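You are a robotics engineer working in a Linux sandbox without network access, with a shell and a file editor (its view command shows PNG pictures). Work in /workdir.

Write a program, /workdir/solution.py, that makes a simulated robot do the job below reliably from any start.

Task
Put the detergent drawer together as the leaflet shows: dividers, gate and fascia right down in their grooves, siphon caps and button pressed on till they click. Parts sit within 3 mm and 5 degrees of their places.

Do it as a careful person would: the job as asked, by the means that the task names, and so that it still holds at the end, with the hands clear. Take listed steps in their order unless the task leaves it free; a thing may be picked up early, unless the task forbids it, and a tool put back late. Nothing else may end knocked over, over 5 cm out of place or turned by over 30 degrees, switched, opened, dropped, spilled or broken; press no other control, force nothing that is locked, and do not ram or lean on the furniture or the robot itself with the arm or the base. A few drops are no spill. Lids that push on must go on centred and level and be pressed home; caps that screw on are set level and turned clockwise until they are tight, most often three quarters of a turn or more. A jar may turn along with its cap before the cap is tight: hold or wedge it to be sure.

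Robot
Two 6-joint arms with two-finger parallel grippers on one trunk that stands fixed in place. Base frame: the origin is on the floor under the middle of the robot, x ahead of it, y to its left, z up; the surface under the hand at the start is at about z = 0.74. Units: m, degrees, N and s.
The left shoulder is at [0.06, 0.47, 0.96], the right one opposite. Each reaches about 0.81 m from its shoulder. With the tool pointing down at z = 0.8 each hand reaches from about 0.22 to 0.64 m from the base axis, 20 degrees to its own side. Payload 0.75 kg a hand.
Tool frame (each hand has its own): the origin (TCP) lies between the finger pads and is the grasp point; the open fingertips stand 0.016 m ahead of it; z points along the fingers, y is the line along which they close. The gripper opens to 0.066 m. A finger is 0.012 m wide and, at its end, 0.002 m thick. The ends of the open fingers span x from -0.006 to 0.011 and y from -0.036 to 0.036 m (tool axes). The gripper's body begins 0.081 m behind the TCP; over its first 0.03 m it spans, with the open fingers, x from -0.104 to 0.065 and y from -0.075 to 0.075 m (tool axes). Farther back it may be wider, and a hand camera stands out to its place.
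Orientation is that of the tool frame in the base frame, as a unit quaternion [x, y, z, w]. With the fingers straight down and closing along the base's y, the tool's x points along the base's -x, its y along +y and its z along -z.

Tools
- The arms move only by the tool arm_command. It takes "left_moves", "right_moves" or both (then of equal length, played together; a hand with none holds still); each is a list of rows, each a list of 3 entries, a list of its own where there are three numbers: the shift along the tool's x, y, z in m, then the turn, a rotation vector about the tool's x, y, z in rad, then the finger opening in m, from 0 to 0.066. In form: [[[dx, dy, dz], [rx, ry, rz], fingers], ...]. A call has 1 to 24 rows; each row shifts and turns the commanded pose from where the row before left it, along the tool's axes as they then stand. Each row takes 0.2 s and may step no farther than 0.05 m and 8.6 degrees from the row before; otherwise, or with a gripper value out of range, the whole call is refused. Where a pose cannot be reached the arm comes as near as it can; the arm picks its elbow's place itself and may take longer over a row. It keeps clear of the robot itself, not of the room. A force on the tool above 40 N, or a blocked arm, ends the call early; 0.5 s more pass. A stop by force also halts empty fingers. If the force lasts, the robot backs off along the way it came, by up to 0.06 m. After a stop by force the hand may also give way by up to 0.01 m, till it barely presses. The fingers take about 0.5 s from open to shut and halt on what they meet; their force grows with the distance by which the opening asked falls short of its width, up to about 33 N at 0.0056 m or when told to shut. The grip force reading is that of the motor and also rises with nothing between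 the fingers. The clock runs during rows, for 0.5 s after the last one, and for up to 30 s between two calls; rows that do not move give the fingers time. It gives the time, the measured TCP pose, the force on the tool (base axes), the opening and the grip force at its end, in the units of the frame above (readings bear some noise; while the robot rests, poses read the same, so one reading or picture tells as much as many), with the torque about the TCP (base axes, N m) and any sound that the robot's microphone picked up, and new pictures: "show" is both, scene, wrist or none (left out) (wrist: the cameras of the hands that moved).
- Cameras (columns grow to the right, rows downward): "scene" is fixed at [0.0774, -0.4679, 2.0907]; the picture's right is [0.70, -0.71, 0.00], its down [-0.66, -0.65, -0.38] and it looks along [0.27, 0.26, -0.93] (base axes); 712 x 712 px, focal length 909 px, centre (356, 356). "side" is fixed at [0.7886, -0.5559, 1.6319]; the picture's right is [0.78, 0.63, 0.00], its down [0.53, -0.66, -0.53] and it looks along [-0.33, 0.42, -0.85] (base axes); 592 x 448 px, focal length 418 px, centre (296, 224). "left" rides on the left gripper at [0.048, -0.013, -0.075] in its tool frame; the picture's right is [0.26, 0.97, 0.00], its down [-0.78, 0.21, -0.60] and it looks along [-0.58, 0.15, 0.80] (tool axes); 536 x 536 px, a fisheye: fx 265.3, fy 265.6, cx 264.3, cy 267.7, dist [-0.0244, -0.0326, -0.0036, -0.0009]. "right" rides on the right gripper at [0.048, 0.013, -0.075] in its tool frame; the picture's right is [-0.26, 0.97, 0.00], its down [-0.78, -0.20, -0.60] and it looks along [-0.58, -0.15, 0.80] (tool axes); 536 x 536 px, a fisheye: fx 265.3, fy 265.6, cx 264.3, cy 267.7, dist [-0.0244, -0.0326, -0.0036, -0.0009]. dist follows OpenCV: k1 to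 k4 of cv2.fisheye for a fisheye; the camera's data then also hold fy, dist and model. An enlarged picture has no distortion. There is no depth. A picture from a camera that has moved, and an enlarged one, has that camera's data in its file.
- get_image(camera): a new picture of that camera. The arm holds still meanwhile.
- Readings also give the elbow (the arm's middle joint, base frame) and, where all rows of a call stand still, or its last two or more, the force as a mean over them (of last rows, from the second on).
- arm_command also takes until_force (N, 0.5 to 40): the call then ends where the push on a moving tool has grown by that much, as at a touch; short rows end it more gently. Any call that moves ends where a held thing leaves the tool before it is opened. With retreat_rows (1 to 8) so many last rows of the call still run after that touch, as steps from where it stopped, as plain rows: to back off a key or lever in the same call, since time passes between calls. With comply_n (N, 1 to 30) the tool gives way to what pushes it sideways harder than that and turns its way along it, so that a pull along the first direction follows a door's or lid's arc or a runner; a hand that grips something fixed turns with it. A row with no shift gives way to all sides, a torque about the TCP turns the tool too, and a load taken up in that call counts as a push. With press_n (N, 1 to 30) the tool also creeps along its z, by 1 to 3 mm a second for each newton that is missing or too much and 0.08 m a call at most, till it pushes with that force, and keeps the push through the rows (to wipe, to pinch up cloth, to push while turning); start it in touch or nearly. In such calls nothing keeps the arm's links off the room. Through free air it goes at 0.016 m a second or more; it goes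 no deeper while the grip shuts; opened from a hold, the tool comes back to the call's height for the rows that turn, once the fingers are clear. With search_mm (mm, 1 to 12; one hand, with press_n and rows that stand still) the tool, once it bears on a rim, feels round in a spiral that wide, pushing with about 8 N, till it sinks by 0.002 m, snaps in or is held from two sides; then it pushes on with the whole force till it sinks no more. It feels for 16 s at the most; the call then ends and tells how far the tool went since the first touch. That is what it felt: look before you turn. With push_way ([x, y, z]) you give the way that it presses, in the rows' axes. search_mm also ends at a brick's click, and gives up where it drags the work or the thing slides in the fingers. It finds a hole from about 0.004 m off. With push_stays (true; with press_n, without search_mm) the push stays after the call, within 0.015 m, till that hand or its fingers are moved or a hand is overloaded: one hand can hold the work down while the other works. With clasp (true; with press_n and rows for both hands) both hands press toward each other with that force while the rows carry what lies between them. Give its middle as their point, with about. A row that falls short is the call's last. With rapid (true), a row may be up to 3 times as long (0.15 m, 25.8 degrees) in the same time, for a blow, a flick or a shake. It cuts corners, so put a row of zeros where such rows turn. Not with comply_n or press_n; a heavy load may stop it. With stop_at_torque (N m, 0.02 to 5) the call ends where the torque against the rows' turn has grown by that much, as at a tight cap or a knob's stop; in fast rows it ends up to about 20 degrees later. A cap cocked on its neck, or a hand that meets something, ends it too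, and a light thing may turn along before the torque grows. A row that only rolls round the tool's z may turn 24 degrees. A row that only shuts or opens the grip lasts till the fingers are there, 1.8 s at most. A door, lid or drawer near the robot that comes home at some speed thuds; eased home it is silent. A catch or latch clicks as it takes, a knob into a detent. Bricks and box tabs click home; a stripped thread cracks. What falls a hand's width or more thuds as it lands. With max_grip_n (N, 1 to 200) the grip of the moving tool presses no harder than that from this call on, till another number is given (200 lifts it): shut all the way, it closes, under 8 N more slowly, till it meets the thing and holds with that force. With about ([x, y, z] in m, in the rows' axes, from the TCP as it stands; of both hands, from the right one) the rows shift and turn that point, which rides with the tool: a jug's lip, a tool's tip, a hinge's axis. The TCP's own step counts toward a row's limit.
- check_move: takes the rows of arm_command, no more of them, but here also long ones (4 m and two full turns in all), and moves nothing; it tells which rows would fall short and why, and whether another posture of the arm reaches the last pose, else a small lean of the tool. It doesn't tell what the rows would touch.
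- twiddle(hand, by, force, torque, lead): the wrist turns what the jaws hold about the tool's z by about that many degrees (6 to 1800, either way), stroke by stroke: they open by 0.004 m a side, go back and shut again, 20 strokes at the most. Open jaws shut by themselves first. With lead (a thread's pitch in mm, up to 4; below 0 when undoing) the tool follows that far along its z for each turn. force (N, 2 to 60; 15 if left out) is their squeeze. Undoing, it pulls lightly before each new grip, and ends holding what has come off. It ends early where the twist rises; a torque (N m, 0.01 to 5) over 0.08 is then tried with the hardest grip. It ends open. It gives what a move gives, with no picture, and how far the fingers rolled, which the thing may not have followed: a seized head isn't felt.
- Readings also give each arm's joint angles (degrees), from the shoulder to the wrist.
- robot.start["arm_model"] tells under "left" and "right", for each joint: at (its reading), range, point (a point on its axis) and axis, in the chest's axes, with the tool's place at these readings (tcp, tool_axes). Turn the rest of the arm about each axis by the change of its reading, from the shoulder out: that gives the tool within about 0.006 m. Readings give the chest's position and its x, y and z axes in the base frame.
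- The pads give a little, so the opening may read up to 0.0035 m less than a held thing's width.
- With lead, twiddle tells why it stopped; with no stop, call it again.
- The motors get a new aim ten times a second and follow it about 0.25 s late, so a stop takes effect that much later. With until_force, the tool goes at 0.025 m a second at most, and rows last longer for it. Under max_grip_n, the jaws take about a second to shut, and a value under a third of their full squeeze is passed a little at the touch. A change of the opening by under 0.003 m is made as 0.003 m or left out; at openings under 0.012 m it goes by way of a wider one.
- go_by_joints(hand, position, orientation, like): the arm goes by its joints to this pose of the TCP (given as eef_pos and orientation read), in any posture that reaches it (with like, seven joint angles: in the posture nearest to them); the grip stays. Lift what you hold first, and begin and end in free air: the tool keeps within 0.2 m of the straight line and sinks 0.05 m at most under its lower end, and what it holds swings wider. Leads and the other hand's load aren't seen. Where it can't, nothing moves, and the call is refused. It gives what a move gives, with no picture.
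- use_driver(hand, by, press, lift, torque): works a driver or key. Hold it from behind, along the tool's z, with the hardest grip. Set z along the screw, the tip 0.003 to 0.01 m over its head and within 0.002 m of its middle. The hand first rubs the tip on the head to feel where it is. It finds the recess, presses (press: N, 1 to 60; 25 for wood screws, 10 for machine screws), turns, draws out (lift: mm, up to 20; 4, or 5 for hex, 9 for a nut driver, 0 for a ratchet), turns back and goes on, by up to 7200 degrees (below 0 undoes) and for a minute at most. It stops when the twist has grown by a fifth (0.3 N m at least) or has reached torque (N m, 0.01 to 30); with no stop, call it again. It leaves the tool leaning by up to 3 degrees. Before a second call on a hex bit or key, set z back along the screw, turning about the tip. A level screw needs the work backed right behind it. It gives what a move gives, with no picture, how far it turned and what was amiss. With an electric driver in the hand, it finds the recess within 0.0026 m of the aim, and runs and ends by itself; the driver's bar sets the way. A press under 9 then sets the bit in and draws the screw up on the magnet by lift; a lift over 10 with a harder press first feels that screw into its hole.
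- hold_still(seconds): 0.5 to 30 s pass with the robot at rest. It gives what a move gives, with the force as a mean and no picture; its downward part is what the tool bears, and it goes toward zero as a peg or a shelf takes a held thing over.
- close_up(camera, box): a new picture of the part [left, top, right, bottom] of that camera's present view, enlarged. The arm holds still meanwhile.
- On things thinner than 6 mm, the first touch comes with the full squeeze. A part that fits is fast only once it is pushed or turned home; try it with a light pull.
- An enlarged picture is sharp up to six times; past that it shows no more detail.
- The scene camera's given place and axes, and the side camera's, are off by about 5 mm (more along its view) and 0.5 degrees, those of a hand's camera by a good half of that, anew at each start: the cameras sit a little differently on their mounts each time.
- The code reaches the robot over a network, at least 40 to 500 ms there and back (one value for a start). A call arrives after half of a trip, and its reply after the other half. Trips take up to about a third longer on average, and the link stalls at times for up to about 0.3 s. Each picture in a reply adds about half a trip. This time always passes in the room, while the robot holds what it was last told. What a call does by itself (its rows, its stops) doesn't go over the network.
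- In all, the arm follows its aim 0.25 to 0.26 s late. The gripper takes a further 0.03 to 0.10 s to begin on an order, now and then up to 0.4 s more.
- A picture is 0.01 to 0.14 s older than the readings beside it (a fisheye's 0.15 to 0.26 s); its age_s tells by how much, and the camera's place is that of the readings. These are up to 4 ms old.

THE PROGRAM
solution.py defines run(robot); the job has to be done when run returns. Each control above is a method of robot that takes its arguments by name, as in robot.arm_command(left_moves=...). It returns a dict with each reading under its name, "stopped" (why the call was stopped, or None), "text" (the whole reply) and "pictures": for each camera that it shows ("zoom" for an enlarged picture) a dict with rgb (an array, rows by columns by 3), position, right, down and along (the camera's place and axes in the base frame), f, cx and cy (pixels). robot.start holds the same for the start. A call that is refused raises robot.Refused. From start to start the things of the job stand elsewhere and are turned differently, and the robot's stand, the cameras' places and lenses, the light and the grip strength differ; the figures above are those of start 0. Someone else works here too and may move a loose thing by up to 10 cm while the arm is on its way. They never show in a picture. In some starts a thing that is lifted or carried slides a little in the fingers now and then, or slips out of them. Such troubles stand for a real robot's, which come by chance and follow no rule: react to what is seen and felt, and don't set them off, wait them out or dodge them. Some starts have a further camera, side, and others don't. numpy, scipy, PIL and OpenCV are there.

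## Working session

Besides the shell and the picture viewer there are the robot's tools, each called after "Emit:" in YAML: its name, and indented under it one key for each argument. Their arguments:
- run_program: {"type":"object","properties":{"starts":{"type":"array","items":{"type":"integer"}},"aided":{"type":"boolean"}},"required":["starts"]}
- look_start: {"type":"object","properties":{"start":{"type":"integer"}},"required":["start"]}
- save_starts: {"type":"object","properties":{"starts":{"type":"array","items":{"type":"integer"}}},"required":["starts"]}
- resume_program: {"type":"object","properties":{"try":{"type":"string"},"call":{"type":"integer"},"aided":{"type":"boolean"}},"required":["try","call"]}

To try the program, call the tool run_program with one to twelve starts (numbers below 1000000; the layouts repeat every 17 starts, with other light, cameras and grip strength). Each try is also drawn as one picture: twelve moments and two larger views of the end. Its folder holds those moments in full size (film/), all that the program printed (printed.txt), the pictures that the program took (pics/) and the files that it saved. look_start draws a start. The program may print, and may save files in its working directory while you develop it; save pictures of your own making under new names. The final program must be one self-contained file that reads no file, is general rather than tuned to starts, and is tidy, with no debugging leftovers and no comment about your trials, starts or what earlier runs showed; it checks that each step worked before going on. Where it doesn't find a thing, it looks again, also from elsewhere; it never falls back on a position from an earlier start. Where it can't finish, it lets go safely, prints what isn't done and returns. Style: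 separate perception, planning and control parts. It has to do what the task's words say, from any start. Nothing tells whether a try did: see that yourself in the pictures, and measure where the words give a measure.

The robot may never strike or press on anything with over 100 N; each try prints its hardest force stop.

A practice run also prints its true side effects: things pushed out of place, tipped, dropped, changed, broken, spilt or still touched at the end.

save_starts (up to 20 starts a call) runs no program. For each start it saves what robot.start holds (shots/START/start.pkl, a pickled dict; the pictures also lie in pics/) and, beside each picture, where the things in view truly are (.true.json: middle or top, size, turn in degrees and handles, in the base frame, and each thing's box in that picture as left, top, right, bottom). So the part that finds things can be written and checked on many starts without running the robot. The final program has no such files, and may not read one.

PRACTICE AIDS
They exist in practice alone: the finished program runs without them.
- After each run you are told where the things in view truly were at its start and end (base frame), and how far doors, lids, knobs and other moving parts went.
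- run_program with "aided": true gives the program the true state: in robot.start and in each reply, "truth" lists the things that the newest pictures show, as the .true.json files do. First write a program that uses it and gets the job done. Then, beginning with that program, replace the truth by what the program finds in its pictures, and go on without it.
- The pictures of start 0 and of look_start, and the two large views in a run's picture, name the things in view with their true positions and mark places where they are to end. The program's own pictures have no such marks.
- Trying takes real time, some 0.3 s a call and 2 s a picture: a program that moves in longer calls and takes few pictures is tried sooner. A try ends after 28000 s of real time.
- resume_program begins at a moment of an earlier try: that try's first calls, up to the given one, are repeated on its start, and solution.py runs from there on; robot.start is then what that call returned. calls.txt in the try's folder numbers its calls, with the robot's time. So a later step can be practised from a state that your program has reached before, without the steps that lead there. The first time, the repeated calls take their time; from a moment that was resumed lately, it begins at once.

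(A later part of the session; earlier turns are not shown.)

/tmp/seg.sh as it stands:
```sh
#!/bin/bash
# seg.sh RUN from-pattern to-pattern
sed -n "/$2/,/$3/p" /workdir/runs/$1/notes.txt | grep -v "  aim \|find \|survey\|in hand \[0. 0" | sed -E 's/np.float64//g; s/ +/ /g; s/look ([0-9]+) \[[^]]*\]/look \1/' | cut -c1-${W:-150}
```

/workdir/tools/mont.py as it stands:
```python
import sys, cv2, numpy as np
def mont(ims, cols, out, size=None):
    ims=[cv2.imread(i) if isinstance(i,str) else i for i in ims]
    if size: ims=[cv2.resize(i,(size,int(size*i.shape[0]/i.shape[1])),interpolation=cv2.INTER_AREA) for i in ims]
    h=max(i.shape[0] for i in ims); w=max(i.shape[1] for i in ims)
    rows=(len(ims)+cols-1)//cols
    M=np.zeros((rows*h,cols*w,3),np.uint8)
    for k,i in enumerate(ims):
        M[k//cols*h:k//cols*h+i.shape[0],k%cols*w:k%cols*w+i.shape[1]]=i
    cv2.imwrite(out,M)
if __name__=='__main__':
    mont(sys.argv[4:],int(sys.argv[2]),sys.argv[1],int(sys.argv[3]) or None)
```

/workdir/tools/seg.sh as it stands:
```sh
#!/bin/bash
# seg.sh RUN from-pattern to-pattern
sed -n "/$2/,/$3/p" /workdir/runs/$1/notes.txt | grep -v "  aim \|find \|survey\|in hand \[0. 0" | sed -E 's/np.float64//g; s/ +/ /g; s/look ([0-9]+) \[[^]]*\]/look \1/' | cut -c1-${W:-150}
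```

```bash
cd /workdir && cat src/45_survey.py
```

```text
# ======================================================================================
# Perception: finding the things on the table
# ======================================================================================

class Thing(Body):
    """One of the things of the job, and where it is believed to be."""

    def __init__(self, name, T):
        self.name, self.kind = name, KINDS[name]
        super().__init__(self.kind.solids, Frame(T))
        self.seated, self.may_seat, self.certainty, self.score = False, True, 0.0, 0.0
        self.grip = self.as_gripped = None

    @property
    def held(self):
        return self.grip is not None

    def between_pads(self, T):
        """A pose in the tool's frame, made square and centred as the shut pads make it."""
        T = turned(T, exp_rot(np.cross(T[:3, :3] @ self.grip[:3, 1], Y)), PADS)
        return shifted(T, -Y * apply(T @ self.grip, PADS)[1])

    def pose(self):
        return self.frame.world()

    def middle(self):
        return apply(self.pose(), self.kind.centre)

    def corners(self):
        return apply(self.pose(), self.kind.corners)

    def attach(self, parent, T):
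        self.frame.parent, self.frame.T = parent, T.copy()

    def loosen(self, shift, tilt, lift, turn):
        """Lets fits move it about its middle: mm sideways, degrees of tilt, mm up, degrees round z."""
        self.loosen_about(pose(self.middle()), (shift, shift, lift, tilt, tilt, turn))

    def loosen_about(self, pivot, spread):
        """Lets fits move it, by so many mm and degrees, along and about the axes of a pose."""
        self.frame.expect(np.ones(6))
        R, arm = pivot[:3, :3].T @ self.pose()[:3, :3], apply(inverse(self.pose()), pivot[:3, 3])
        at_pivot = np.block([[R, R @ np.cross(np.eye(3), arm).T], [np.zeros((3, 3)), R]])
        self.frame.information = at_pivot.T @ np.diag((np.array(spread) * MM_DEG) ** -2.0) @ at_pivot

    def lies(self):
        return self.frame.parent is None and abs(self.pose()[2, 2]) < 0.8

    def square_up(self):
        """A round thing that lies is rolled, in the mind only, till its y is level."""
        if self.kind.turns > 4 and self.lies():
            self.frame.T = self.frame.T @ pose(rotation=rot(Z, heading(self.pose()[2, :2])))


def ground(boards, points):
    """Height of the table, or of a board on it, under each point."""
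    height = np.full(len(points), TABLE)
    for board in boards:
        local = apply(inverse(board.pose()), points)
        height[(np.abs(local[:, :2]) < board.solids[0].corners.max(0)[:2]).all(1)] = TABLE + BOARD
    return height


def come_to_rest(kind, T, boards, bias=0.0):
    """T set down on the table and the boards; it tips if its middle, moved by a bias, is over a board's edge."""
    points, middle = apply(T, kind.skin), apply(T, kind.centre) + bias
    floor = ground(boards, points)
    if floor.min() < floor.max():
        sunk = np.c_[points[:, :2] - middle[:2], floor - points[:, 2]]
        planes = ConvexHull(sunk, qhull_options="QJ").equations
        planes = planes[planes[:, 2] > 0.8]
        if len(planes):
            normal = planes[np.argmin(-planes[:, 3] / planes[:, 2]), :3]
            T = turned(T, exp_rot(np.cross(Z, normal)), middle)
            points = apply(T, kind.skin)
    return shifted(T, Z * (ground(boards, points) - points[:, 2]).max())


class Chart:
    """A view laid flat on the table, with a map of where it shows each tone."""

    LOW, HIGH, CELL = np.array([0.1, -0.75]), np.array([0.95, 0.65]), 0.001
    WOOD = np.float32([1, 0.83, 0.64])

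    def __init__(self, view):
        self.eye = view.frame.world()[:3, 3]
        x, y = np.meshgrid(*(np.arange(a, b, self.CELL) for a, b in zip(self.LOW, self.HIGH)), copy=False)
        pixels, self.seen = np.empty(x.shape + (2,), np.float32), np.empty(x.shape, bool)
        for row in range(len(x)):
            points = np.c_[x[row], y[row], np.full_like(x[row], TABLE + BOARD)]
            pixels[row] = view.project(points)
            self.seen[row] = view.contains(pixels[row]) & (apply(inverse(view.frame.world()), points)[:, 2] > 0.02)
        r, g, b = np.moveaxis(self._balanced(view.sample(pixels) + 6, self.seen & (x > 0.3)), -1, 0)
        warm = self.seen & (b < 0.8 * r) & (g < 0.95 * r) & (b > 0.4 * r)
        wood = self.WOOD[2]
        blue, green = ramp(b / r, 1.2, 1.45), ramp(g / np.maximum(r, b), 1.06, 1.2)
        pale = ramp(b / r / wood, 1.1, 1.25) * (1 - blue) * (1 - green)
        table = self._table(warm & (pale < 0.5), x, y)
        light = np.log(g / np.median(g[table]))
        self.light = light
        maps = {"blue": blue, "green": green, "orange": ramp(r / g, 1.35, 1.65) * ramp(r / b * wood, 1.7, 2.1),
                "white": pale * ramp(light, -0.6, 0.1), "grey": pale * (1 - ramp(light, 0.5, 0.8)),
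                "yellow": ramp(g / b * wood, 1.4, 1.7) * ramp(g / r, 0.7, 0.75)}
        for tone, values in maps.items():
            values *= table if tone in ("white", "grey") else self.seen
        self.maps = maps

    def _balanced(self, colours, region):
        """Takes out the camera's colour cast, by the table's colour."""
        shares = colours[region][::20] / colours[region][::20, :1]
        shares = shares[(shares[:, 1] < 1) & (shares[:, 2] < 0.93 * shares[:, 1])]
        return colours * (np.clip(self.WOOD / np.median(shares, 0), 0.78, 1.25) if len(shares) else 1)

    def _table(self, wooden, x, y):
        """The cells of the table top; notes the line x = edge[0] + edge[1] * y of its near edge."""
        wooden = cv2.morphologyEx(wooden.astype(np.uint8), cv2.MORPH_OPEN, np.ones((15, 15), np.uint8))
        outlines = cv2.findContours(wooden, cv2.RETR_EXTERNAL, cv2.CHAIN_APPROX_SIMPLE)[0]
        self.edge = np.array([self.LOW[0], 0.0])
        if not outlines:
            return self.seen
        outline = max(outlines, key=cv2.contourArea)
        table = cv2.drawContours(np.zeros(wooden.shape, np.uint8), [outline], 0, 1, -1)
        rows = np.flatnonzero(table.any(1))[::10]
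        line = stats.siegelslopes(x[rows, table[rows].argmax(1)], y[rows, 0])
        if abs(line.slope) < 0.1:
            self.edge = np.array([line.intercept, line.slope])
        cv2.fillConvexPoly(table, cv2.convexHull(outline), 1)
        return (table > 0) & self.seen & (x > self.edge[0] + self.edge[1] * y + 0.004)

    def cells(self, points):
        """Where points show on the chart, as column and row."""
        share = (TABLE + BOARD - self.eye[2]) / np.minimum(points[:, 2:] - self.eye[2], -0.02)
        return (self.eye[:2] + share * (points[:, :2] - self.eye[:2]) - self.LOW) / self.CELL

    def point(self, cell, height):
        flat = np.r_[self.LOW + np.asarray(cell) * self.CELL, TABLE + BOARD]
        return self.eye + (flat - self.eye) * (height - self.eye[2]) / (flat[2] - self.eye[2])

    def strike_out(self, body, margin=4, tones=None):
        corners = apply(body.frame.world(), np.concatenate([solid.corners for solid in body.solids]))
        hull = cv2.convexHull(np.round(self.cells(corners)).astype(np.int32))
        for values in map(self.maps.get, tones or self.maps):
            cv2.fillConvexPoly(values, hull, 0.0)
            cv2.polylines(values, [hull], True, 0.0, 2 * margin)

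    def blobs(self, tone, least, count=4):
        """The cells of the largest patches of a tone."""
        mask = cv2.morphologyEx((self.maps[tone] > 0.5).astype(np.uint8), cv2.MORPH_CLOSE, np.ones((5, 5), np.uint8))
        _, labels, sizes, _ = cv2.connectedComponentsWithStats(mask)
        order = 1 + np.argsort(-sizes[1:, cv2.CC_STAT_AREA])[:count]
        return [np.argwhere(labels == k)[:, ::-1] for k in order if sizes[k, cv2.CC_STAT_AREA] >= least]

    def cloth(self):
        """A body that surely holds the yellow cloth, if there is one."""
        for cells in self.blobs("yellow", 8000, 1):
            outline = cv2.approxPolyDP(cv2.convexHull(cells.astype(np.int32)), 4, True)[:, 0]
            rim = [self.point(cell, TABLE + 0.015) for cell in outline]
            middle = np.mean(rim, 0)
            corners = [p + Z * h for p in rim for h in (-0.015, 0.02)] + [(p + middle) / 2 + Z * 0.07 for p in rim]
            return Body([Solid(np.array(corners) / MM, "other")], Frame(np.eye(4)))

    def board_guesses(self, kind, count):
        """Flat poses at which the board's outline runs along a step up in brightness."""
        step = 3
        light = cv2.resize(self.light, None, fx=1 / step, fy=1 / step, interpolation=cv2.INTER_AREA)
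        side = int(norm(light.shape))
        a, b = np.round(kind.corners.max(0)[:2] / self.CELL / step).astype(int)
        found = []
        for yaw in np.arange(0, 180, 1.5):
            warp = cv2.getRotationMatrix2D((light.shape[1] / 2, light.shape[0] / 2), yaw, 1)
            warp[:, 2] += (side - np.array(light.shape[::-1])) / 2
            upright = cv2.warpAffine(light, warp, (side, side))
            quality = 0
            for axis, half, length in ((1, a, (1, 2 * b)), (0, b, (2 * a, 1))):
                rise = np.roll(upright, -1, axis) - np.roll(upright, 1, axis)
                for sense in (1, -1):
                    quality = quality + np.roll(cv2.blur(np.clip(sense * rise / 0.25, -0.3, 1), length), sense * half, axis)
            for _ in range(2):
                _, best, _, at = cv2.minMaxLoc(quality)
                cv2.circle(quality, at, int(a), 0.0, -1)
                cell = cv2.invertAffineTransform(warp) @ np.r_[at, 1] * step + (step - 1) / 2
                found.append((best / 4, flat_pose(*self.point(cell, TABLE + BOARD)[:2], TABLE, yaw)))
        return self._distinct(kind, sorted(found, key=lambda guess: -guess[0]), count)

    def leaflet_guesses(self):
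        """Poses that put the leaflet's foot on a side of the largest white patch."""
        found = []
        for cells in self.blobs("white", 20000, 1):
            hull = cv2.approxPolyDP(cv2.convexHull(cells.astype(np.int32)), 6, True)[:, 0]
            hull = np.array([self.point(cell, TABLE) for cell in hull])
            for a, b in zip(hull, np.roll(hull, -1, 0)):
                inward = unit(np.cross(Z, b - a))
                inward *= np.sign(inward @ (hull.mean(0) - a))
                if norm(b - a) > 0.15 and inward[0] > 0.5:
                    for foot in (a + 0.21 * unit(b - a), b - 0.21 * unit(b - a)):
                        found.append(pose(foot + 0.096 * inward, np.c_[np.cross(inward, Z), inward, Z]))
        return found

    def guesses(self, kind, boards, count):
        """Resting poses whose outline best matches the map of the thing's tone."""
        step = 1 if kind.radius < 0.05 else 2
        values = cv2.resize(self.maps[kind.tone], None, fx=1 / step, fy=1 / step, interpolation=cv2.INTER_AREA)
        half = int(1.25 * kind.radius / self.CELL / step) + 6
        values = cv2.copyMakeBorder(values, 2 * half, 2 * half, 2 * half, 2 * half, cv2.BORDER_CONSTANT)
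        found = []
        for cells in self.blobs(kind.tone, 1500 * kind.radius):
            low, high = cells.min(0) // step, cells.max(0) // step + 1
            window = values[low[1] + half:high[1] + 3 * half, low[0] + half:high[0] + 3 * half]
            spot = self.point(cells.mean(0), TABLE + BOARD)
            floor = ground(boards, spot[None])[0]
            for rest in kind.rests:
                span = 360 / (kind.turns if rest[2, 2] > 0.5 else 1)
                for yaw in np.arange(0, span, min(0.25 / kind.radius, 10)):
                    T = kind.resting(rot(Z, yaw) @ rest, *spot[:2], floor)
                    middle = apply(T, kind.centre)
                    template = self._template(kind, T, self.cells(middle[None])[0], step, half)
                    _, best, _, at = cv2.minMaxLoc(cv2.matchTemplate(window, template, cv2.TM_CCORR))
                    there = self.point((low + at) * step + (step - 1) / 2, middle[2])
                    found.append((best, shifted(T, there - middle)))
        return self._distinct(kind, sorted(found, key=lambda guess: -guess[0]), count)

    def _template(self, kind, T, centre, step, half):
        """Rewards the tone within the thing's outline, most on its top, and none of it around."""
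        whole, top = np.zeros((2, 2 * half + 1, 2 * half + 1), np.uint8)
        summit = apply(T, kind.corners)[:, 2].max()
        for solid in kind.solids:
            corners = apply(T, solid.corners)
            for mask, points in ((whole, corners), (top, corners[corners[:, 2] > summit - 0.013])):
                if len(points):
                    cells = (self.cells(points) - centre) / step + half
                    cv2.fillConvexPoly(mask, cv2.convexHull(np.round(cells * 8).astype(np.int32)), 1, shift=3)
        around = cv2.dilate(whole, np.ones((7, 7), np.uint8)) - whole
        return sum(weight * mask / max(mask.sum(), 1)
                   for weight, mask in ((0.5, whole), (0.5, top), (-1.0, around))).astype(np.float32)

    @staticmethod
    def _distinct(kind, ranked, count):
        kept = []
        for quality, T in ranked:
            if len(kept) == count or quality < max(0.12, 0.6 * ranked[0][0]):
                break
            if all(gap(T, other)[1] > 25 or gap(T, other)[0] > 0.6 * kind.radius for other in kept):
                kept.append(T)
        return kept


def orange_patch(view, button, others):
    """Rays on a grid round the button, which of them show orange, and which are believed to meet the button.

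    Under glare the patch is only a little redder than a board.
    """
    eye, spots = view.frame.world()[:3, 3], np.linspace(-1.7, 1.7, 45) * button.kind.radius
    grid = np.array(box(spots, spots, (0,)))[:, :2] * view.f / norm(button.middle() - eye)
    pixels = view.project(button.middle()) + grid
    pixels = pixels[view.contains(pixels)]
    if not len(pixels):
        return np.empty((0, 3)), np.empty(0, bool), np.empty(0, bool)
    rays = view.rays(pixels)
    _, tones, _, owner, _ = cast([button, *others, *view.blockers], eye, rays)
    colours, orange = view.sample(pixels), np.full(len(pixels), TONE["orange"])
    redness, on_board = colours[:, 0] / (colours[:, 1] + 1), tones == TONE["wood"]
    redder = redness > 1.045 * (np.median(redness[on_board]) if on_board.sum() > 50 else 1)
    return rays, redder & (tone_match(orange, colours) > 0.4), owner == 0


def likeness(view, button, others):
    """How well the button's outline matches the orange patch: shared area over joint area."""
    _, patch, outline = orange_patch(view, button, others)
    return (patch & outline).sum() / max((patch | outline).sum(), 1)


def on_patch(view, button, guesses, others):
    """The guesses, slid so that the button's outline is centred on the orange patch; those that this moves."""
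    moved = []
    for T in guesses:
        button.frame.T = T
        rays, patch, outline = orange_patch(view, button, others)
        if min(patch.sum(), outline.sum()) > 20:
            drop = button.middle()[2] - view.frame.world()[2, 3]
            seen, believed = (ray * drop / min(ray[2], -0.1) for ray in (rays[patch].mean(0), rays[outline].mean(0)))
            moved += [shifted(T, seen - believed)] * bool(norm(seen - believed) > 0.0015)
    return moved


def best_fit(view, thing, guesses, others, reach=0.006, riders=()):
    """Tries the thing at each guess and leaves it at the best; tells that one's score."""
    best, bodies = (-np.inf, 0.0, thing.frame.T), [thing, *riders]
    for T in guesses + (on_patch(view, thing, guesses, others) if thing.name == "button" else []):
        thing.frame.T = T
        if thing.name in FURNITURE:
            thing.loosen(15, 0.05, 0.05, 5)
        else:
            thing.loosen(8, 3, 1, 8)
        outcome = fit([view], bodies, [thing.frame], others, reach)
        merit = sum(map(outcome.merit, bodies))
        if thing.name == "button":
            merit += 40 * likeness(view, thing, others) - 3 * wobbles(thing, others)
        if merit > best[0] + 0.5:
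            best = (merit, outcome.score(thing), thing.frame.T)
    thing.frame.T = best[2]
    return best[1]


def wobbles(button, others):
    """Whether the button stands on its stem outside the block that can hold it so."""
    blocks = [apply(board.pose(), BLOCK) for board in others if board.name == "siphon board"]
    return button.pose()[2, 2] > 0.8 and all(norm(block - button.middle()) > 0.015 for block in blocks)


def rivals(thing, boards):
    """Poses of a loose part that look much like its present one: level or tipped, end for end, rolled over."""
    T, middle = thing.pose(), thing.middle()
    pivot = middle if thing.lies() else apply(T, thing.kind.top)
    poses = [T] if thing.certainty > 0.01 else [T, turned(T, rot(Z, 180), pivot)]
    if thing.name == "button":
        poses += [turned(T, rot(Z, yaw) @ rest @ T[:3, :3].T, middle) for rest in thing.kind.rests for yaw in range(0, 360, 24)]
    found = []
    for P, bias in itertools.product(poses, 0.3 * thing.kind.radius * np.array([0 * X, X, -X, Y, -Y])):
        P = come_to_rest(thing.kind, turned(P, level(P), middle), boards, bias)
        found += [P] * all(gap(P @ twin, other)[1] > 8 for other in found for twin in thing.kind.twins)
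    return found


def evenness(view, T, height):
    """The darkest of a cap's end face as a share of its brightest; None if the view hides it."""
    scale = view.f / norm(apply(T, Z * height * MM) - view.frame.world()[:3, 3])
    shifts = np.array(box(*[np.linspace(-1.5, 1.5, 13)] * 2, (0,)))[:, None, :2] * MM * scale
    face = np.array(lathe([(radius, height) for radius in (1.5, 3, 4, 4.6, 5.2, 5.8)])) * MM
    pixels = view.project(apply(T, face)) + shifts
    colours = view.sample(pixels)
    green = (tone_match(np.full(len(colours), TONE["green"]), colours[:, -24:]).mean(1) > 0.75) & view.contains(pixels).all(1)
    dark, bright = np.percentile(colours[..., 1] + 1, (8, 92), axis=1)
    return (dark / bright)[green].max() if green.sum() > 20 else None


def tell_ends(view, cap, outcome):
    """Weighs which end of a loose cap is the open one, if the view shows the face of either."""
    T, eye = cap.pose(), view.frame.world()[:3, 3]
    holed, whole = (0.58, 0.82) if cap.lies() else (0.25, 0.55)
    for height, outward in ((0, -1), (40, 1)):
        sight = eye - apply(T, Z * height * MM)
        facing = outward * unit(sight) @ T[:3, 2]
        weight = ramp(facing, 0.3, 0.5) * ramp(facing * view.f / norm(sight) * MM, 0, 2) ** 2
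        outlined = outcome.score(cap, lambda edges: edges.outline * (np.abs(edges.points[:, 2] - height * MM) < 0.002)
                                 * (norm(edges.points[:, :2], axis=1) > 0.006))
        ratio = evenness(view, T, height) if weight > 0.5 * cap.certainty and outlined > 0.3 else None
        if ratio is not None:
            cap.certainty += outward * (2 * ramp(ratio, holed, whole) - 1) * weight
            note("cap end", height, round(ratio, 2), round(facing, 2), round(outlined, 2), round(weight, 2), round(cap.certainty, 2))  #DEV
    if cap.certainty < 0:
        cap.frame.T, cap.certainty = cap.frame.T @ END_FOR_END, -cap.certainty
        if cap.held:
            cap.grip, cap.as_gripped, cap.may_seat = END_FOR_END @ cap.grip, cap.as_gripped @ END_FOR_END, False
        cap.square_up()


def find(name, view, chart, known):
    """The thing of that name which the view shows beside the known ones, or None."""
    kind, boards = KINDS[name], [t for t in known if t.kind.tone == "wood"]
    if name == "leaflet":
        guesses = chart.leaflet_guesses()
    elif kind.tone == "wood":
        guesses = chart.board_guesses(kind, 3)
    elif name == "drawer":
        guesses = [shifted(T, Z * (TABLE - T[2, 3])) for T in chart.guesses(kind, boards, 4)]
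    else:
        guesses = [come_to_rest(kind, T, boards) for T in chart.guesses(kind, boards, 4)]
    if name in ("short divider", "gate"):
        guesses += [board.pose() @ flat_pose(x * MM, y * MM, BOARD, 90) for board in boards
                    if board.name == "divider board" for x, y in RAILS]
    guesses = [T for T in guesses if all(norm(apply(T, kind.centre) - t.middle()) > 0.3 * kind.radius
                                         for t in known if t.kind.tone != "wood" or kind.tone == "wood")]
    if not guesses:
        return None
    thing = Thing(name, guesses[0])
    best_fit(view, thing, guesses, known, 0.012 if name in FURNITURE else 0.005)
    T, middle = thing.pose(), thing.middle()
    turns = (0, 90, 180, 270) if kind.tone == "wood" else (0,) if name == "leaflet" else (0, 180)
    twins = [turned(T, rot(Z, turn), middle) for turn in turns]
    if name not in FURNITURE:
        twins = [T] + rivals(thing, boards)
    thing.score = best_fit(view, thing, twins, known, 0.012 if kind.tone == "wood" else 0.004)
    note("find", name, round(thing.score, 2))  #DEV
    return thing if thing.score > (0.1 if name in FURNITURE[1:] else 0.27) else None


def find_all(names, view, chart, known):
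    """Adds what it finds to the known things; of rivals for a place the clearer one gets it."""
    for _, group in itertools.groupby(names, lambda name: KINDS[name].tone):
        wanted = list(group)
        while wanted:
            found = [find(name, view, chart, known) for name in dict.fromkeys(wanted)]
            wanted = [name for name in wanted if any(thing and thing.name == name for thing in found)]
            fresh = []
            for thing in sorted(filter(None, found), key=lambda thing: -thing.score):
                if all(norm(thing.middle() - t.middle()) > thing.kind.radius + t.kind.radius for t in fresh):
                    fresh.append(thing)
                    wanted.remove(thing.name)
                    if thing.kind.tone != "wood":
                        chart.strike_out(thing, 15 if thing.name == "leaflet" else 4)
            known += fresh


def level(T):
    """The smallest turn that makes one of T's axes upright."""
    axis = T[:3, np.argmax(np.abs(T[2, :3]))]
    across = np.cross(axis * np.sign(axis[2]), Z)
    return exp_rot(unit(across) * np.arcsin(min(norm(across), 1.0)))
```

```bash
cd /workdir && cat src/30_edges.py; cat src/05_dev.py; cat tools/dev.py
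```

```text
# ======================================================================================
# Perception: fitting shapes to the edges in pictures
# ======================================================================================

TONES = ("other", "white", "blue", "green", "orange", "grey", "wood", "peg", "hole", "robot", "finger")
TONE = {name: i for i, name in enumerate(TONES)}
LIGHTNESS = np.array([0.33, 0.95, 0.45, 0.40, 0.50, np.nan, 0.62, 0.33, np.nan, np.nan, 0.05])


class Frame:
    """A pose relative to a parent frame (or the room), with how well it is known."""

    def __init__(self, T, parent=None, spread=None):
        self.T, self.parent = T.copy(), parent
        self.expected, self.information = None, None
        if spread is not None:
            self.expect(spread)

    def expect(self, spread, T=None):
        """Lets fits move the frame; spread is in mm and degrees along its own axes."""
        if T is not None:
            self.T = T.copy()
        sigma = np.asarray(spread, float) * MM_DEG
        self.expected, self.information = self.T.copy(), np.diag(sigma ** -2.0)

    def world(self):
        return self.T if self.parent is None else self.parent.world() @ self.T

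    def chain(self):
        return [self] + (self.parent.chain() if self.parent else [])


class Body:
    """Solids that ride on a frame."""

    def __init__(self, solids, frame):
        self.solids, self.frame = solids, frame

    def middle(self):
        return apply(self.frame.world(), self.solids[0].centre)


class View:
    """One undistorted picture, and the frame of the camera that took it."""

    def __init__(self, picture, frame):
        self.frame, self.f = frame, picture["f"]
        self.centre = np.array([picture["cx"], picture["cy"]]) - 0.5
        self.rgb = picture["rgb"]
        self.image = np.asarray(self.rgb, np.float32)
        cv2.GaussianBlur(self.image, (0, 0), 0.7, dst=self.image)
        self.size = np.array(self.rgb.shape[1::-1])
        self.blockers = []

    def project(self, points):
        local = apply(inverse(self.frame.world()), points)
        return local[..., :2] / np.maximum(local[..., 2:], 1e-3) * self.f + self.centre

    def rays(self, pixels):
        plane = (np.asarray(pixels, float) - self.centre) / self.f
        local = np.concatenate([plane, np.ones(plane.shape[:-1] + (1,))], -1)
        return unit(local) @ self.frame.world()[:3, :3].T

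    def contains(self, pixels, margin=2):
        return ((pixels >= margin) & (pixels <= self.size - 1 - margin)).all(-1)

    def clip(self, ends, T):
        """Which straight lines, given by their ends in the frame T, cross the picture, and their parts that do."""
        x, y, z = np.moveaxis(apply(inverse(self.frame.world()) @ T, ends), -1, 0)
        low, high = (4 - self.centre) / self.f, (self.size - 5 - self.centre) / self.f
        a, b = np.stack([z - 0.02, x - low[0] * z, high[0] * z - x, y - low[1] * z, high[1] * z - y]).transpose(2, 0, 1)
        crossing = a / np.where(a == b, 1, a - b)
        shares = np.c_[np.where(a < 0, crossing, 0).max(0), np.where(b < 0, crossing, 1).min(0)]
        inside = (shares[:, 0] < shares[:, 1]) & ((a >= 0) | (b >= 0)).all(0)
        return inside, (ends[:, :1] + shares[..., None] * (ends[:, 1:] - ends[:, :1]))[inside]

    def sample(self, pixels, image=None):
        image = self.image if image is None else image
        grid = pixels.reshape(len(pixels), -1, 2).astype(np.float32)
        values = cv2.remap(image, grid[..., 0], grid[..., 1], cv2.INTER_LINEAR,
                           borderMode=cv2.BORDER_REPLICATE)
        return values.reshape(pixels.shape[:-1] + image.shape[2:])


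def cast(bodies, origin, rays):
    """What each ray meets first: distance, tone, surface normal, the body's index and that of its solid."""
    depth = np.full(len(rays), np.inf)
    tone, (owner, piece) = np.zeros(len(rays), int), np.full((2, len(rays)), -1)
    normal = np.tile(Z, (len(rays), 1))
    for index, body in enumerate(bodies):
        T = body.frame.world()
        local_origin, local_rays = apply(inverse(T), origin), rays @ T[:3, :3]
        for number, solid in enumerate(body.solids):
            towards = solid.centre - local_origin
            slack = towards @ towards - solid.radius ** 2
            close = np.flatnonzero(local_rays @ towards >= np.sqrt(slack) if slack > 0
                                   else np.ones(len(rays), bool))
            if not len(close):
                continue
            t, face = solid.cast(local_origin, local_rays[close])
            nearer = t < depth[close]
            hit = close[nearer]
            depth[hit], tone[hit], owner[hit], piece[hit] = t[nearer], TONE[solid.tone], index, number
            normal[hit] = solid.normals[face[nearer]] @ T[:3, :3].T
    return depth, tone, normal, owner, piece


def tone_match(tone, colours, lenient=True):
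    """How well colours (..., 3) suit the tones of their rows, from 0 to 1; glare washes them out."""
    r, g, b = np.moveaxis(colours + 6.0, -1, 0)
    blue = ramp(b / r, 1.05, 1.4)
    green = ramp(g / np.maximum(r, b), 1.08, 1.3)
    orange = ramp(r / g, 1.5, 1.8) * ramp(r / b, 2.4, 3.2)
    plain = 1 - np.maximum(np.maximum(blue, green), orange)
    pale = ramp(b / r, 0.55, 0.75)
    glare = lenient * ramp(colours.max(-1), 205, 230)
    by_tone = {"blue": np.maximum(blue, glare * ramp(b / r, 0.98, 1.08)),
               "green": np.maximum(green, glare * ramp(g / np.maximum(r, b), 1.0, 1.1)),
               "orange": np.maximum(orange, glare * ramp(r / b, 1.05, 1.3)),
               "grey": plain * pale,
               "white": plain * (0.3 + 0.7 * pale) * ramp(g, 35, 70),
               "wood": plain * (1 - ramp(b / r, 0.72, 0.9))}
    match = np.ones(r.shape)
    for name, value in by_tone.items():
        rows = tone == TONE[name]
        match[rows] = value[rows]
    return match


class Edges:
    """Points on the edges of a body that a view should show, and what the view has there."""

    def __init__(self, view, body, bodies, spacing, reach):
        self.view, self.body = view, body
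        self._choose_points(spacing)
        if len(self.points):
            self._keep_visible([b for b in bodies if b is not body] + view.blockers, reach)
        if len(self.points):
            self._share_weight(spacing)
            self._read_profiles(reach)

    def _choose_points(self, spacing):
        view, T = self.view, self.body.frame.world()
        eye = apply(inverse(T), view.frame.world()[:3, 3])
        ends = []
        for solid in self.body.solids:
            plain = solid.tone == "hole" or np.ptp(solid.corners, axis=0).min() > min(4 * norm(eye) / view.f, MM)
            facing = (solid.normals @ eye > solid.offsets)[solid.edge_faces] & plain
            pair = solid.normals[solid.edge_faces]
            sharp = (pair[:, 0] * pair[:, 1]).sum(1) < 0.85
            ends.append(solid.corners[solid.edges[(facing[:, 0] != facing[:, 1]) | (facing.all(1) & sharp)]])
        piece = np.repeat(np.arange(len(ends)), [len(lines) for lines in ends])
        inside, ends = view.clip(np.concatenate(ends), T)
        pixels = view.project(apply(T, ends))
        length = norm(pixels[:, 1] - pixels[:, 0], axis=1)
        counts = np.round(np.where(length > 2.5, np.maximum(length / spacing, 1), 0)).astype(int)
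        edge = np.repeat(np.arange(len(ends)), counts)
        share = (np.arange(len(edge)) - np.repeat(np.cumsum(counts) - counts, counts) + 0.5) / counts[edge]
        near, far = apply(inverse(view.frame.world()) @ T, ends[edge])[..., 2].T
        along = ends[edge, 1] - ends[edge, 0]
        self.points = ends[edge, 0] + along * (share * near / (share * near + (1 - share) * far))[:, None]
        self.along, self.piece = unit(along), piece[inside][edge]
        self.weight = np.minimum(length[edge] / counts[edge] / spacing, 1.0)
        self.pixels = view.project(apply(T, self.points))
        tangent = unit(pixels[edge, 1] - pixels[edge, 0])
        self.normal = np.c_[-tangent[:, 1], tangent[:, 0]]

    def _keep(self, rows):
        for name in ("points", "along", "pixels", "normal", "weight"):
            setattr(self, name, getattr(self, name)[rows])

    def _keep_visible(self, others, reach):
        view, count = self.view, len(self.points)
        eye = view.frame.world()[:3, 3]
        distance = norm(apply(self.body.frame.world(), self.points) - eye, axis=1)
        rays = view.rays(np.concatenate([self.pixels - 0.25 * self.normal, self.pixels + 0.25 * self.normal]))
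        rays, depth, tone, normal, owner, piece = (a.reshape((2, count) + a.shape[1:]) for a in
                                                   (rays, *cast([self.body] + others, eye, rays)))
        slack = np.maximum(0.4 * MM, 3 * distance / view.f)
        grazed = (distance - np.minimum(depth, distance)) * np.abs((normal * rays).sum(-1)) < 0.3 * distance / view.f
        clear = (depth > distance - slack) | (owner == 0) & (grazed | (piece == self.piece))
        seen = clear.all(0) & (owner == 0).any(0)
        step = (depth.max(0) > distance + 3 * slack)
        crease = (normal[0] * normal[1]).sum(1) < 0.85
        keep = seen & (step | crease | (tone[0] != tone[1])) & (tone != TONE["robot"]).all(0)
        shade = LIGHTNESS[tone] * (0.6 + 0.4 * np.clip(normal[..., 2], 0, 1))
        contrast = np.nan_to_num(np.log(shade[1] / shade[0]))
        self._keep(keep)
        self.tones = tone[:, keep]
        self.polarity = np.where(np.abs(contrast) > 0.4, np.sign(contrast), 0)[keep]
        self.outline = self.tones[0] != self.tones[1]

    def _share_weight(self, spacing):
        """Edges that fall together in the picture count as one, and inner ones as half an outline."""
        a, b = cKDTree(self.pixels).query_pairs(spacing, output_type="ndarray").T
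        apart = self.pixels[a] - self.pixels[b]
        across = np.abs((apart * self.normal[a]).sum(1))
        along = np.sqrt(np.maximum((apart ** 2).sum(1) - across ** 2, 0))
        parallel = np.abs((self.normal[a] * self.normal[b]).sum(1)) > 0.9
        overlap = parallel * ramp(across, 2.5, 1) * np.maximum(1 - along / (0.8 * spacing), 0)
        crowd = self.weight + sum(np.bincount(i, overlap * self.weight[j], len(self.weight)) for i, j in ((a, b), (b, a)))
        self.weight = self.weight / np.maximum(crowd, 1) * np.where(self.outline, 1.0, 0.5)

    def _read_profiles(self, reach):
        view = self.view
        self.pitch = max(1.0, reach / 16)
        image = view.image if self.pitch < 1.5 else cv2.GaussianBlur(view.image, (0, 0), 0.5 * self.pitch)
        count = int(np.ceil(reach / self.pitch)) + 2
        offsets = np.arange(-count, count + 1) * self.pitch
        line = self.pixels[:, None] + offsets[:, None] * self.normal[:, None]
        tangent = np.c_[self.normal[:, 1], -self.normal[:, 0]][:, None] * 1.5 * self.pitch
        back, middle, ahead = (view.sample(line + k * tangent, image) for k in (-1, 0, 1))
        colours = (back + middle + ahead) / 3
        level = colours.mean(2)
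        scale = 25.0 + (level[:, 1:-3] + level[:, 3:-1]) / 2
        change = (colours[:, 3:-1] - colours[:, 1:-3]) / scale[..., None]
        lengthwise = norm((ahead - back)[:, 2:-2], axis=2) / scale / 1.5
        strength = np.maximum(norm(change, axis=2) - 1.5 * lengthwise, 0)
        wrong_way = change.sum(2) * self.polarity[:, None] < 0
        suits = 1.0
        for side, near, beyond in ((0, colours[:, :-4], colours[:, 4:]), (1, colours[:, 4:], colours[:, :-4])):
            unblurred = np.maximum(near + 0.3 * (near - beyond), 0.4 * near)
            suits = suits * np.maximum(tone_match(self.tones[side], near), tone_match(self.tones[side], unblurred, False))
            vivid = np.isin(self.tones[side], [TONE[t] for t in ("blue", "green", "orange")]) & self.outline
            suits *= 1 - 0.8 * vivid[:, None] * tone_match(self.tones[side], beyond, False) ** 2 * (self.pitch > 1.5)
            wrong_way[vivid] = False
        slope = norm(colours[:, 3:-1] - colours[:, 1:-3], axis=2)
        left, centre, right = slope[:, :-2], slope[:, 1:-1], slope[:, 2:]
        peak = (centre > left) & (centre >= right)
        fine = 0.5 * (left - right) / np.minimum(left - 2 * centre + right, -1e-6)
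        quality = strength ** 2 / (strength ** 2 + 0.12 ** 2) * (0.1 + 0.9 * suits)
        quality = (quality * np.where(wrong_way, 0.1, 1) * view.contains(line[:, 2:-2]))[:, 1:-1] * peak
        best = np.argsort(-quality, axis=1)[:, :5]
        self.quality = np.take_along_axis(quality, best, 1)
        self.found = np.take_along_axis(offsets[3:-3] + self.pitch * np.clip(fine, -0.5, 0.5), best, 1)

    def offsets(self, T=None):
        """How far the points now lie, along their normals, from where they were laid out."""
        T = self.body.frame.world() if T is None else T
        return ((self.view.project(apply(T, self.points)) - self.pixels) * self.normal).sum(1)

    def pull(self, sigma):
        """For each point: how far its edge is away in pixels, and how much that is to be trusted."""
        miss = self.found - self.offsets()[:, None]
        belief = self.quality * np.exp(-0.5 * (miss / sigma) ** 2)
        total = belief.sum(1) + 1e-9
        return (belief * miss).sum(1) / total, self.weight * total / (total + 0.15)

    def support(self, sigma=1.0):
        """For each point, from 0 to 1, how clearly the picture has an edge right there."""
        miss = self.found - self.offsets()[:, None]
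        return (self.quality * np.exp(-0.5 * (miss / sigma) ** 2)).max(1)

    def jacobian(self, frame):
        """Change of the offsets with a nudge of the frame."""
        sign = (frame in self.body.frame.chain()) - (frame in self.view.frame.chain())
        if not sign:
            return np.zeros((len(self.points), 6))
        camera, F = self.view.frame.world(), frame.world()
        world = apply(self.body.frame.world(), self.points)
        local = apply(inverse(camera), world)
        depth = np.maximum(local[:, 2:], 1e-3)
        gradient = np.c_[self.normal, -(self.normal * local[:, :2]).sum(1, keepdims=True) / depth]
        gradient = (gradient * self.view.f / depth) @ camera[:3, :3].T @ F[:3, :3]
        return sign * np.c_[gradient, np.cross(apply(inverse(F), world), gradient)]


def lay_out(views, targets, others, spacing, reach):
    """Edges of all targets in all views; reach is in metres at the target."""
    result = []
    for view, body in itertools.product(views, targets):
        distance = norm(body.middle() - view.frame.world()[:3, 3])
        pixels = float(np.clip(reach * view.f / distance, 4, 110))
        edges = Edges(view, body, dict.fromkeys([*targets, *others]), spacing, pixels)
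        if len(edges.points):
            edges.reach = pixels
            result.append(edges)
    return result


def improve(groups, frames, pulls):
    """One Gauss-Newton step of the frames; pulls holds each group's misses and their weights."""
    size = 6 * len(frames)
    information, gradient = np.zeros((size, size)), np.zeros(size)
    for edges, (miss, weight) in zip(groups, pulls):
        J = np.hstack([edges.jacobian(frame) for frame in frames])
        information += (J * weight[:, None]).T @ J
        gradient += J.T @ (weight * miss)
    for k, frame in enumerate(frames):
        block = slice(6 * k, 6 * k + 6)
        information[block, block] += frame.information
        gradient[block] -= frame.information @ difference(frame.expected, frame.T)
    for frame, step in zip(frames, np.linalg.solve(information, gradient).reshape(-1, 6)):
        frame.T = nudged(frame.T, step)
    return information


def settle(groups, frames, shares):
    """Draws the edges onto what was found, over a shrinking range."""
    for share in shares:
        pulls = []
        for edges in groups:
            sigma = max(share * edges.reach, 0.9 * edges.pitch)
            miss, trust = edges.pull(sigma)
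            pulls.append((miss, trust / (sigma ** 2 * max(1.0, trust.sum() / 60))))
        information = improve(groups, frames, pulls)
    return information


def sweep(view, groups, reach, roll, count=3):
    """The best few shifts, turns and scalings in the picture of all these edges together."""
    pixels, normal, weight = (np.concatenate([getattr(g, name) for g in groups]) for name in ("pixels", "normal", "weight"))
    centre, chosen = pixels.mean(0), slice(None, None, len(pixels) // 250 + 1)
    pixels, normal, weight = pixels[chosen] - centre, normal[chosen], weight[chosen]
    cell = max(reach / 30, 2.0)
    span, size = int(reach / cell) + 1, max(np.percentile(norm(pixels, axis=1), 80), cell)
    small = cv2.resize(np.log(view.image + 25), None, fx=1 / cell, fy=1 / cell, interpolation=cv2.INTER_AREA)
    across, down = (cv2.Sobel(small, cv2.CV_32F, k, 1 - k) / 4 for k in (1, 0))
    maps = np.array([norm(across * np.cos(a) + down * np.sin(a), axis=2) for a in np.arange(8) * np.pi / 8])
    maps = np.maximum(maps - np.roll(maps, 4, 0), 0)
    maps = ndimage.gaussian_filter(maps / (maps + 0.15), (0, 0.8, 0.8))
    margin = 2 * span + 2
    maps = np.pad(maps, ((0, 0), (margin, margin), (margin, margin)), constant_values=maps.mean())
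    turns = int(np.radians(roll) * size / cell / 2)
    found = []
    for angle, scale in itertools.product(np.arange(-turns, turns + 1) * 2 * cell / size, (0.95, 1, 1.05)):
        M = scale * np.array([[np.cos(angle), -np.sin(angle)], [np.sin(angle), np.cos(angle)]])
        cells = np.round((pixels @ M.T + centre + 0.5) / cell - 0.5).astype(int) + margin - span
        cells = np.clip(cells, 0, np.array(maps.shape[:0:-1]) - 2 * span - 1)
        bins = np.round((np.arctan2(normal[:, 1], normal[:, 0]) + angle) * 8 / np.pi).astype(int) % 8
        total = sum(w * maps[k, y:y + 2 * span + 1, x:x + 2 * span + 1] for (x, y), k, w in zip(cells, bins, weight))
        for _ in range(count):
            _, best, _, at = cv2.minMaxLoc(total)
            cv2.circle(total, at, 3, 0.0, -1)
            found.append((best, M, (np.array(at) - span) * cell))
    kept = []
    for _, M, shift in sorted(found, key=lambda match: -match[0]):
        if len(kept) < count and all(norm(shift - s) + size * norm(M - N, 2) > 4 * cell for N, s in kept):
            kept.append((M, shift))
    return [[((g.pixels - centre) @ (M - np.eye(2)).T + shift) for g in groups] for M, shift in kept], cell


def search(view, targets, frames, others, reach, roll):
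    """Like fit, for edges that may lie far off: up to reach (m at the targets) and roll (degrees)."""
    groups = lay_out([view], targets, others, 11, 0)
    start, best = [frame.T for frame in frames], None
    if sum(len(g.points) for g in groups) < 6:
        return
    distance = np.median([norm(g.body.middle() - view.frame.world()[:3, 3]) for g in groups])
    matches, cell = sweep(view, groups, min(reach * view.f / distance, 250), roll)
    for moves in matches:
        for frame, T in zip(frames, start):
            frame.T = T
        for _ in range(4):
            improve(groups, frames, [((move * g.normal).sum(1) - g.offsets(), g.weight / (4 * cell) ** 2)
                                     for g, move in zip(groups, moves)])
        outcome = fit([view], targets, frames, others, 3 * cell * distance / view.f, 0.002)
        merit = sum(outcome.merit(target) for target in targets)
        if best is None or merit > best[0]:
            best = merit, [frame.T for frame in frames]
    for frame, T in zip(frames, best[1]):
        frame.T = T


def fit(views, targets, frames, others=(), reach=0.004, finest=0.0011):
    """Moves the frames till the targets' edges lie on those of the views, coarse to fine."""
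    reaches = [reach]
    while reaches[-1] > finest:
        reaches.append(reaches[-1] / 2.5)
    for r in reaches:
        groups = lay_out(views, targets, others, 7 if r == reaches[-1] else 11, r)
        information = settle(groups, frames, (0.5, 0.5, 0.4, 0.3, 0.25, 0.2, 0.15, 0.15))
    return Fit(groups, frames, information)


class Fit:
    """The outcome of a fit."""

    def __init__(self, groups, frames, information):
        self.groups, self.frames = groups, frames
        self.covariance = np.linalg.inv(information)

    def _tally(self, body, chosen):
        rows = [(g.weight * chosen(g), g.support(1.2 * g.pitch)) for g in self.groups if g.body is body]
        return sum(weight.sum() for weight, _ in rows), sum(weight @ support for weight, support in rows)

    def amount(self, body):
        return self._tally(body, lambda edges: 1)[0]

    def score(self, body, chosen=lambda edges: 1):
        """The share of the body's expected edges, or of some chosen ones, that the pictures bear out."""
        amount, met = self._tally(body, chosen)
        return met / (amount + 3)

    def merit(self, body, chosen=lambda edges: 1):
        """Edges borne out less edges missed: for choosing between rival poses."""
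        amount, met = self._tally(body, chosen)
        return met - 0.22 * (amount + 3)

    def spread(self, frame):
        k = 6 * self.frames.index(frame)
        return np.sqrt(np.diag(self.covariance)[k:k + 6]) / MM_DEG
import pickle as _pickle, time as _time  #DEV
np.set_printoptions(precision=2, suppress=True, linewidth=200)  #DEV
_dev = dict(n=0, calls=0, f=None, on=False, t=0)  #DEV
def note(*words):  #DEV
    if _dev['on']:  #DEV
        _dev['f'] = _dev['f'] or open('notes.txt', 'w')  #DEV
        print('[%d %ds]' % (_dev['calls'], _dev['t']), *words, file=_dev['f'], flush=True)  #DEV
def show(views, outcome, arm, seen):  #DEV
    if not _dev['on']: return  #DEV
    _dev['n'] += 1  #DEV
    for view, tag in zip(views, ('', 'd', 'e')):  #DEV
        k = 1.5 if view.size[0] < 800 else 1  #DEV
        im = cv2.resize(np.clip(view.rgb[:, :, ::-1], 0, 255).astype(np.uint8), None, fx=k, fy=k, interpolation=cv2.INTER_CUBIC)  #DEV
        for g in outcome.groups:  #DEV
            for p, q in zip(view.project(apply(g.body.frame.world(), g.points)), g.support(1.2 * g.pitch)) if g.view is view else ():  #DEV
                cv2.circle(im, tuple(int(v) for v in ((p + 0.5) * k - 0.5) * 16), 18, (0, 200, 0) if q > 0.4 else (0, 0, 255), -1, cv2.LINE_AA, 4)  #DEV
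        cv2.putText(im, '%d c%d' % (_dev['n'], _dev['calls']), (5, 25), 0, 0.9, (255, 0, 255), 2)  #DEV
        cv2.imwrite('look%03d%s.jpg' % (_dev['n'], tag), im)  #DEV
    _pickle.dump(dict(call=_dev['calls'], things=[(t.name, t.pose(), t.held, t.seated) for t in seen], camera=view.frame.world(), tool=arm and arm.tool(), width=arm and arm.width, f=view.f, centre=view.centre), open('look%03d.pkl' % _dev['n'], 'wb'))  #DEV
    note('look', _dev['n'], arm and difference(arm.frame.expected, arm.frame.T) / MM_DEG, ' '.join('%s:%.2f' % (t.name[:5], t.score) for t in seen if outcome.amount(t) > 8))  #DEV
class Log:  #DEV
    def __init__(s, robot):  #DEV
        s.r = robot; s.start = robot.start; s.Refused = robot.Refused; s.f = open('log.pkl', 'wb'); _dev['on'] = True  #DEV
        s.dump('start', {}, robot.start)  #DEV
    def dump(s, name, kw, r):  #DEV
        d = dict(r); d['pictures'] = {k: {a: b for a, b in v.items() if a != 'rgb'} for k, v in r.get('pictures', {}).items()}  #DEV
        _pickle.dump((name, kw, d, _time.time()), s.f); s.f.flush(); _dev['t'] = r.get('time', _dev['t'])  #DEV
    def __getattr__(s, name):  #DEV
        def f(**kw):  #DEV
            r = getattr(s.r, name)(**kw); _dev['calls'] += 1; s.dump(name, kw, r)  #DEV
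            return r  #DEV
        return f  #DEV
def checkpoint(job, label='', **extra):  #DEV
    if not _dev['on']: return  #DEV
    class P(_pickle.Pickler):  #DEV
        def persistent_id(s, o):  #DEV
            if isinstance(o, Log): return ('robot', 0)  #DEV
            if isinstance(o, type) and globals().get(o.__name__) is o and o.__module__ == Log.__module__: return ('class', o.__name__)  #DEV
            if isinstance(o, Kind): return ('kind', [k for k, v in KINDS.items() if v is o][0])  #DEV
            if isinstance(o, list):  #DEV
                for k, v in KINDS.items():  #DEV
                    if v.solids is o: return ('solids', k)  #DEV
    with open('state%03d.pkl' % _dev['calls'], 'wb') as f: P(f, 2).dump((job, extra, _dev['calls'], _dev['n']))  #DEV
    note('checkpoint', label)  #DEV
def restore(robot, path):  #DEV
    class U(_pickle.Unpickler):  #DEV
        def persistent_load(s, p):  #DEV
            return robot if p[0] == 'robot' else globals()[p[1]] if p[0] == 'class' else KINDS[p[1]] if p[0] == 'kind' else KINDS[p[1]].solids  #DEV
    job, extra, _dev['calls'], _dev['n'] = U(open(path, 'rb')).load()  #DEV
    return job, extra  #DEV
import glob, json, os, sys, pickle
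import numpy as np, cv2
np.set_printoptions(precision=3,suppress=True,linewidth=170)
def load_src(upto='99'):
    g={'__name__':'sol'}
    for f in sorted(glob.glob('/workdir/src/*.py')):
        if os.path.basename(f)[:2]<=upto: exec(compile(open(f).read(),f,'exec'),g)
    g.pop('__name__');return g
def pic(path):
    d=json.load(open(path[:-4]+'.json'));d['rgb']=cv2.imread(path)[:,:,::-1].copy();d['path']=path
    return d
def campose(p):
    T=np.eye(4);R=np.c_[p['right'],p['down'],p['along']];u,_,v=np.linalg.svd(R);T[:3,:3]=u@v;T[:3,3]=p['position'];return T
def draw(view,groups,scale=1,crop=None):
    im=cv2.resize(view.rgb[:,:,::-1],None,fx=scale,fy=scale,interpolation=cv2.INTER_CUBIC)
    for g in groups:
        if g.view is not view: continue
        T=g.body.frame.world();px=view.project(g.points@T[:3,:3].T+T[:3,3]);s=g.support(1.2*g.pitch)
        for p,q in zip(px,s):
            c=(0,200,0) if q>0.4 else (0,0,255)
            cv2.circle(im,tuple(int(v) for v in ((p+0.5)*scale-0.5)*16),int(16*max(1,scale*0.6)),c,-1,cv2.LINE_AA,4)
    return im
def readlog(run):
    out=[];f=open(run+'/log.pkl','rb')
    while True:
        try: out.append(pickle.load(f))
        except EOFError: return out
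sys.path.insert(0,'/workdir/tools')
from mont import mont
def looks(run,detail=False):
    """yield (n, record, picture) for each stored look"""
    L=readlog(run);files=sorted(glob.glob(run+'/pics/*_zoom.png'),key=lambda f:int(os.path.basename(f).split('_')[0]))
    off=len(open(run+'/calls.txt').readlines())-(len(L)-1);zooms=[i+off for i,e in enumerate(L) if e[0]=='close_up'];files=files[-len(zooms):]
    for f in sorted(glob.glob(run+'/look*.pkl')):
        d=pickle.load(open(f,'rb'));two=os.path.exists(f[:-4]+'d.jpg')
        if d['call'] in zooms and len(files)==len(zooms) and (two or not detail): yield int(f[-7:-4]),d,files[zooms.index(d['call'])-(two and not detail)]
class Replay:
    """fake robot that hands out the stored pictures of a run from a call on"""
    Refused=KeyError
    def __init__(s,run,call):
        s.L=readlog(run);s.i=call;s.start=s.L[0][2]
        zf=sorted(glob.glob(run+'/pics/*_zoom.png'),key=lambda f:int(os.path.basename(f).split('_')[0]))
        sf=sorted(glob.glob(run+'/pics/*_scene.png'),key=lambda f:int(os.path.basename(f).split('_')[0]))
        zi=[i for i,e in enumerate(s.L) if e[0]=='close_up'];si=[i for i,e in enumerate(s.L) if e[0]=='get_image']
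        s.files=dict(zip(zi[::-1],zf[::-1]));s.files.update(zip(si[::-1],sf[::-1]));s.surveys=si
    def nxt(s,name,key):
        s.i+=1
        while s.L[s.i][0]!=name: s.i+=1
        r=dict(s.L[s.i][2]);p=dict(r['pictures'][key]);p['rgb']=cv2.imread(s.files[s.i])[:,:,::-1].copy();r['pictures']={key:p};return r
    def get_image(s,camera): return s.nxt('get_image',camera)
    def close_up(s,camera,box): return s.nxt('close_up','zoom')
def state(G,run,call):
    class R:
        Refused=KeyError
    return G['restore'](R(),'/workdir/runs/%s/state%03d.pkl'%(run,call))
```

```bash
cd /workdir && tools/seg.sh 045_start118 "TROUBLE the left arm" "Not done" | cut -c1-200 | head -30; grep survey runs/045_start118/notes.txt | tail -2 | cut -c1-400; ls runs/045_start118/film runs/045_start118/state*| tail -12; rm -f view/a.png; python3 tools/mont.py view/a.png 2 780 runs/045_start118/look168.jpg runs/045_start118/look169.jpg $(ls runs/045_start118/pics/*_scene.png | tail -1) $(ls runs/045_start103/pics/*_scene.png | tail -1)
```

```text
[500 1224s] TROUBLE the left arm was stopped: stopped in row 20 (left hand): the held thing left the tool; the commanded pose is now the measured one
[500 1224s] checkpoint trouble
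[516 1253s] heights [ -8.36 -7.02 -7.31 -8.59 -11.26 -18.07]
[516 1253s] look 169 drawe:0.74 cover:0.66 gate:0.63 long :0.40 divid:0.77 fasci:0.60 fasci:0.20
[516 1253s] off seat fascia 0.2 [ 0.24 0.05 10.69] 11.50221244513979
[516 1253s] next fascia None -inf best -inf
[516 1253s] TROUBLE there is no way to get the fascia to its place
[516 1253s] checkpoint trouble
[531 1274s] next fascia None -inf best -inf
[531 1274s] TROUBLE there is no way to get the fascia to its place
[531 1274s] checkpoint trouble
[544 1274s] next fascia None -inf best -inf
[544 1274s] TROUBLE there is no way to get the fascia to its place
[544 1274s] checkpoint trouble
[553 1274s] next fascia None -inf best -inf
[553 1274s] TROUBLE there is no way to get the fascia to its place
[553 1274s] checkpoint trouble
[562 1274s] next fascia None -inf best -inf
[562 1274s] TROUBLE there is no way to get the fascia to its place
[562 1274s] checkpoint trouble
[571 1274s] survey [('drawer', np.float64(0.65)), ('cover', np.float64(0.66)), ('gate', np.float64(0.63)), ('cap', 0.0), ('cap', 0.0), ('button', 0.0), ('long divider', np.float64(0.4)), ('short divider', np.float64(0.23)), ('short divider', 0.0), ('siphon board', np.float64(0.79)), ('divider board', np.float64(0.58)), ('leaflet', np.float64(0.72)), ('fascia', np.float64(0.65))]
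[580 1274s] survey [('drawer', np.float64(0.66)), ('cover', np.float64(0.66)), ('gate', np.float64(0.63)), ('cap', 0.0), ('cap', 0.0), ('button', 0.0), ('long divider', np.float64(0.4)), ('short divider', np.float64(0.23)), ('short divider', 0.0), ('siphon board', np.float64(0.79)), ('divider board', np.float64(0.58)), ('leaflet', np.float64(0.72)), ('fascia', np.float64(0.65))]
00_0s.png
01_69s.png
02_126s.png
03_192s.png
04_277s.png
05_435s.png
06_603s.png
07_929s.png
08_1093s.png
09_1234s.png
10_1352s.png
11_1389s.png
```

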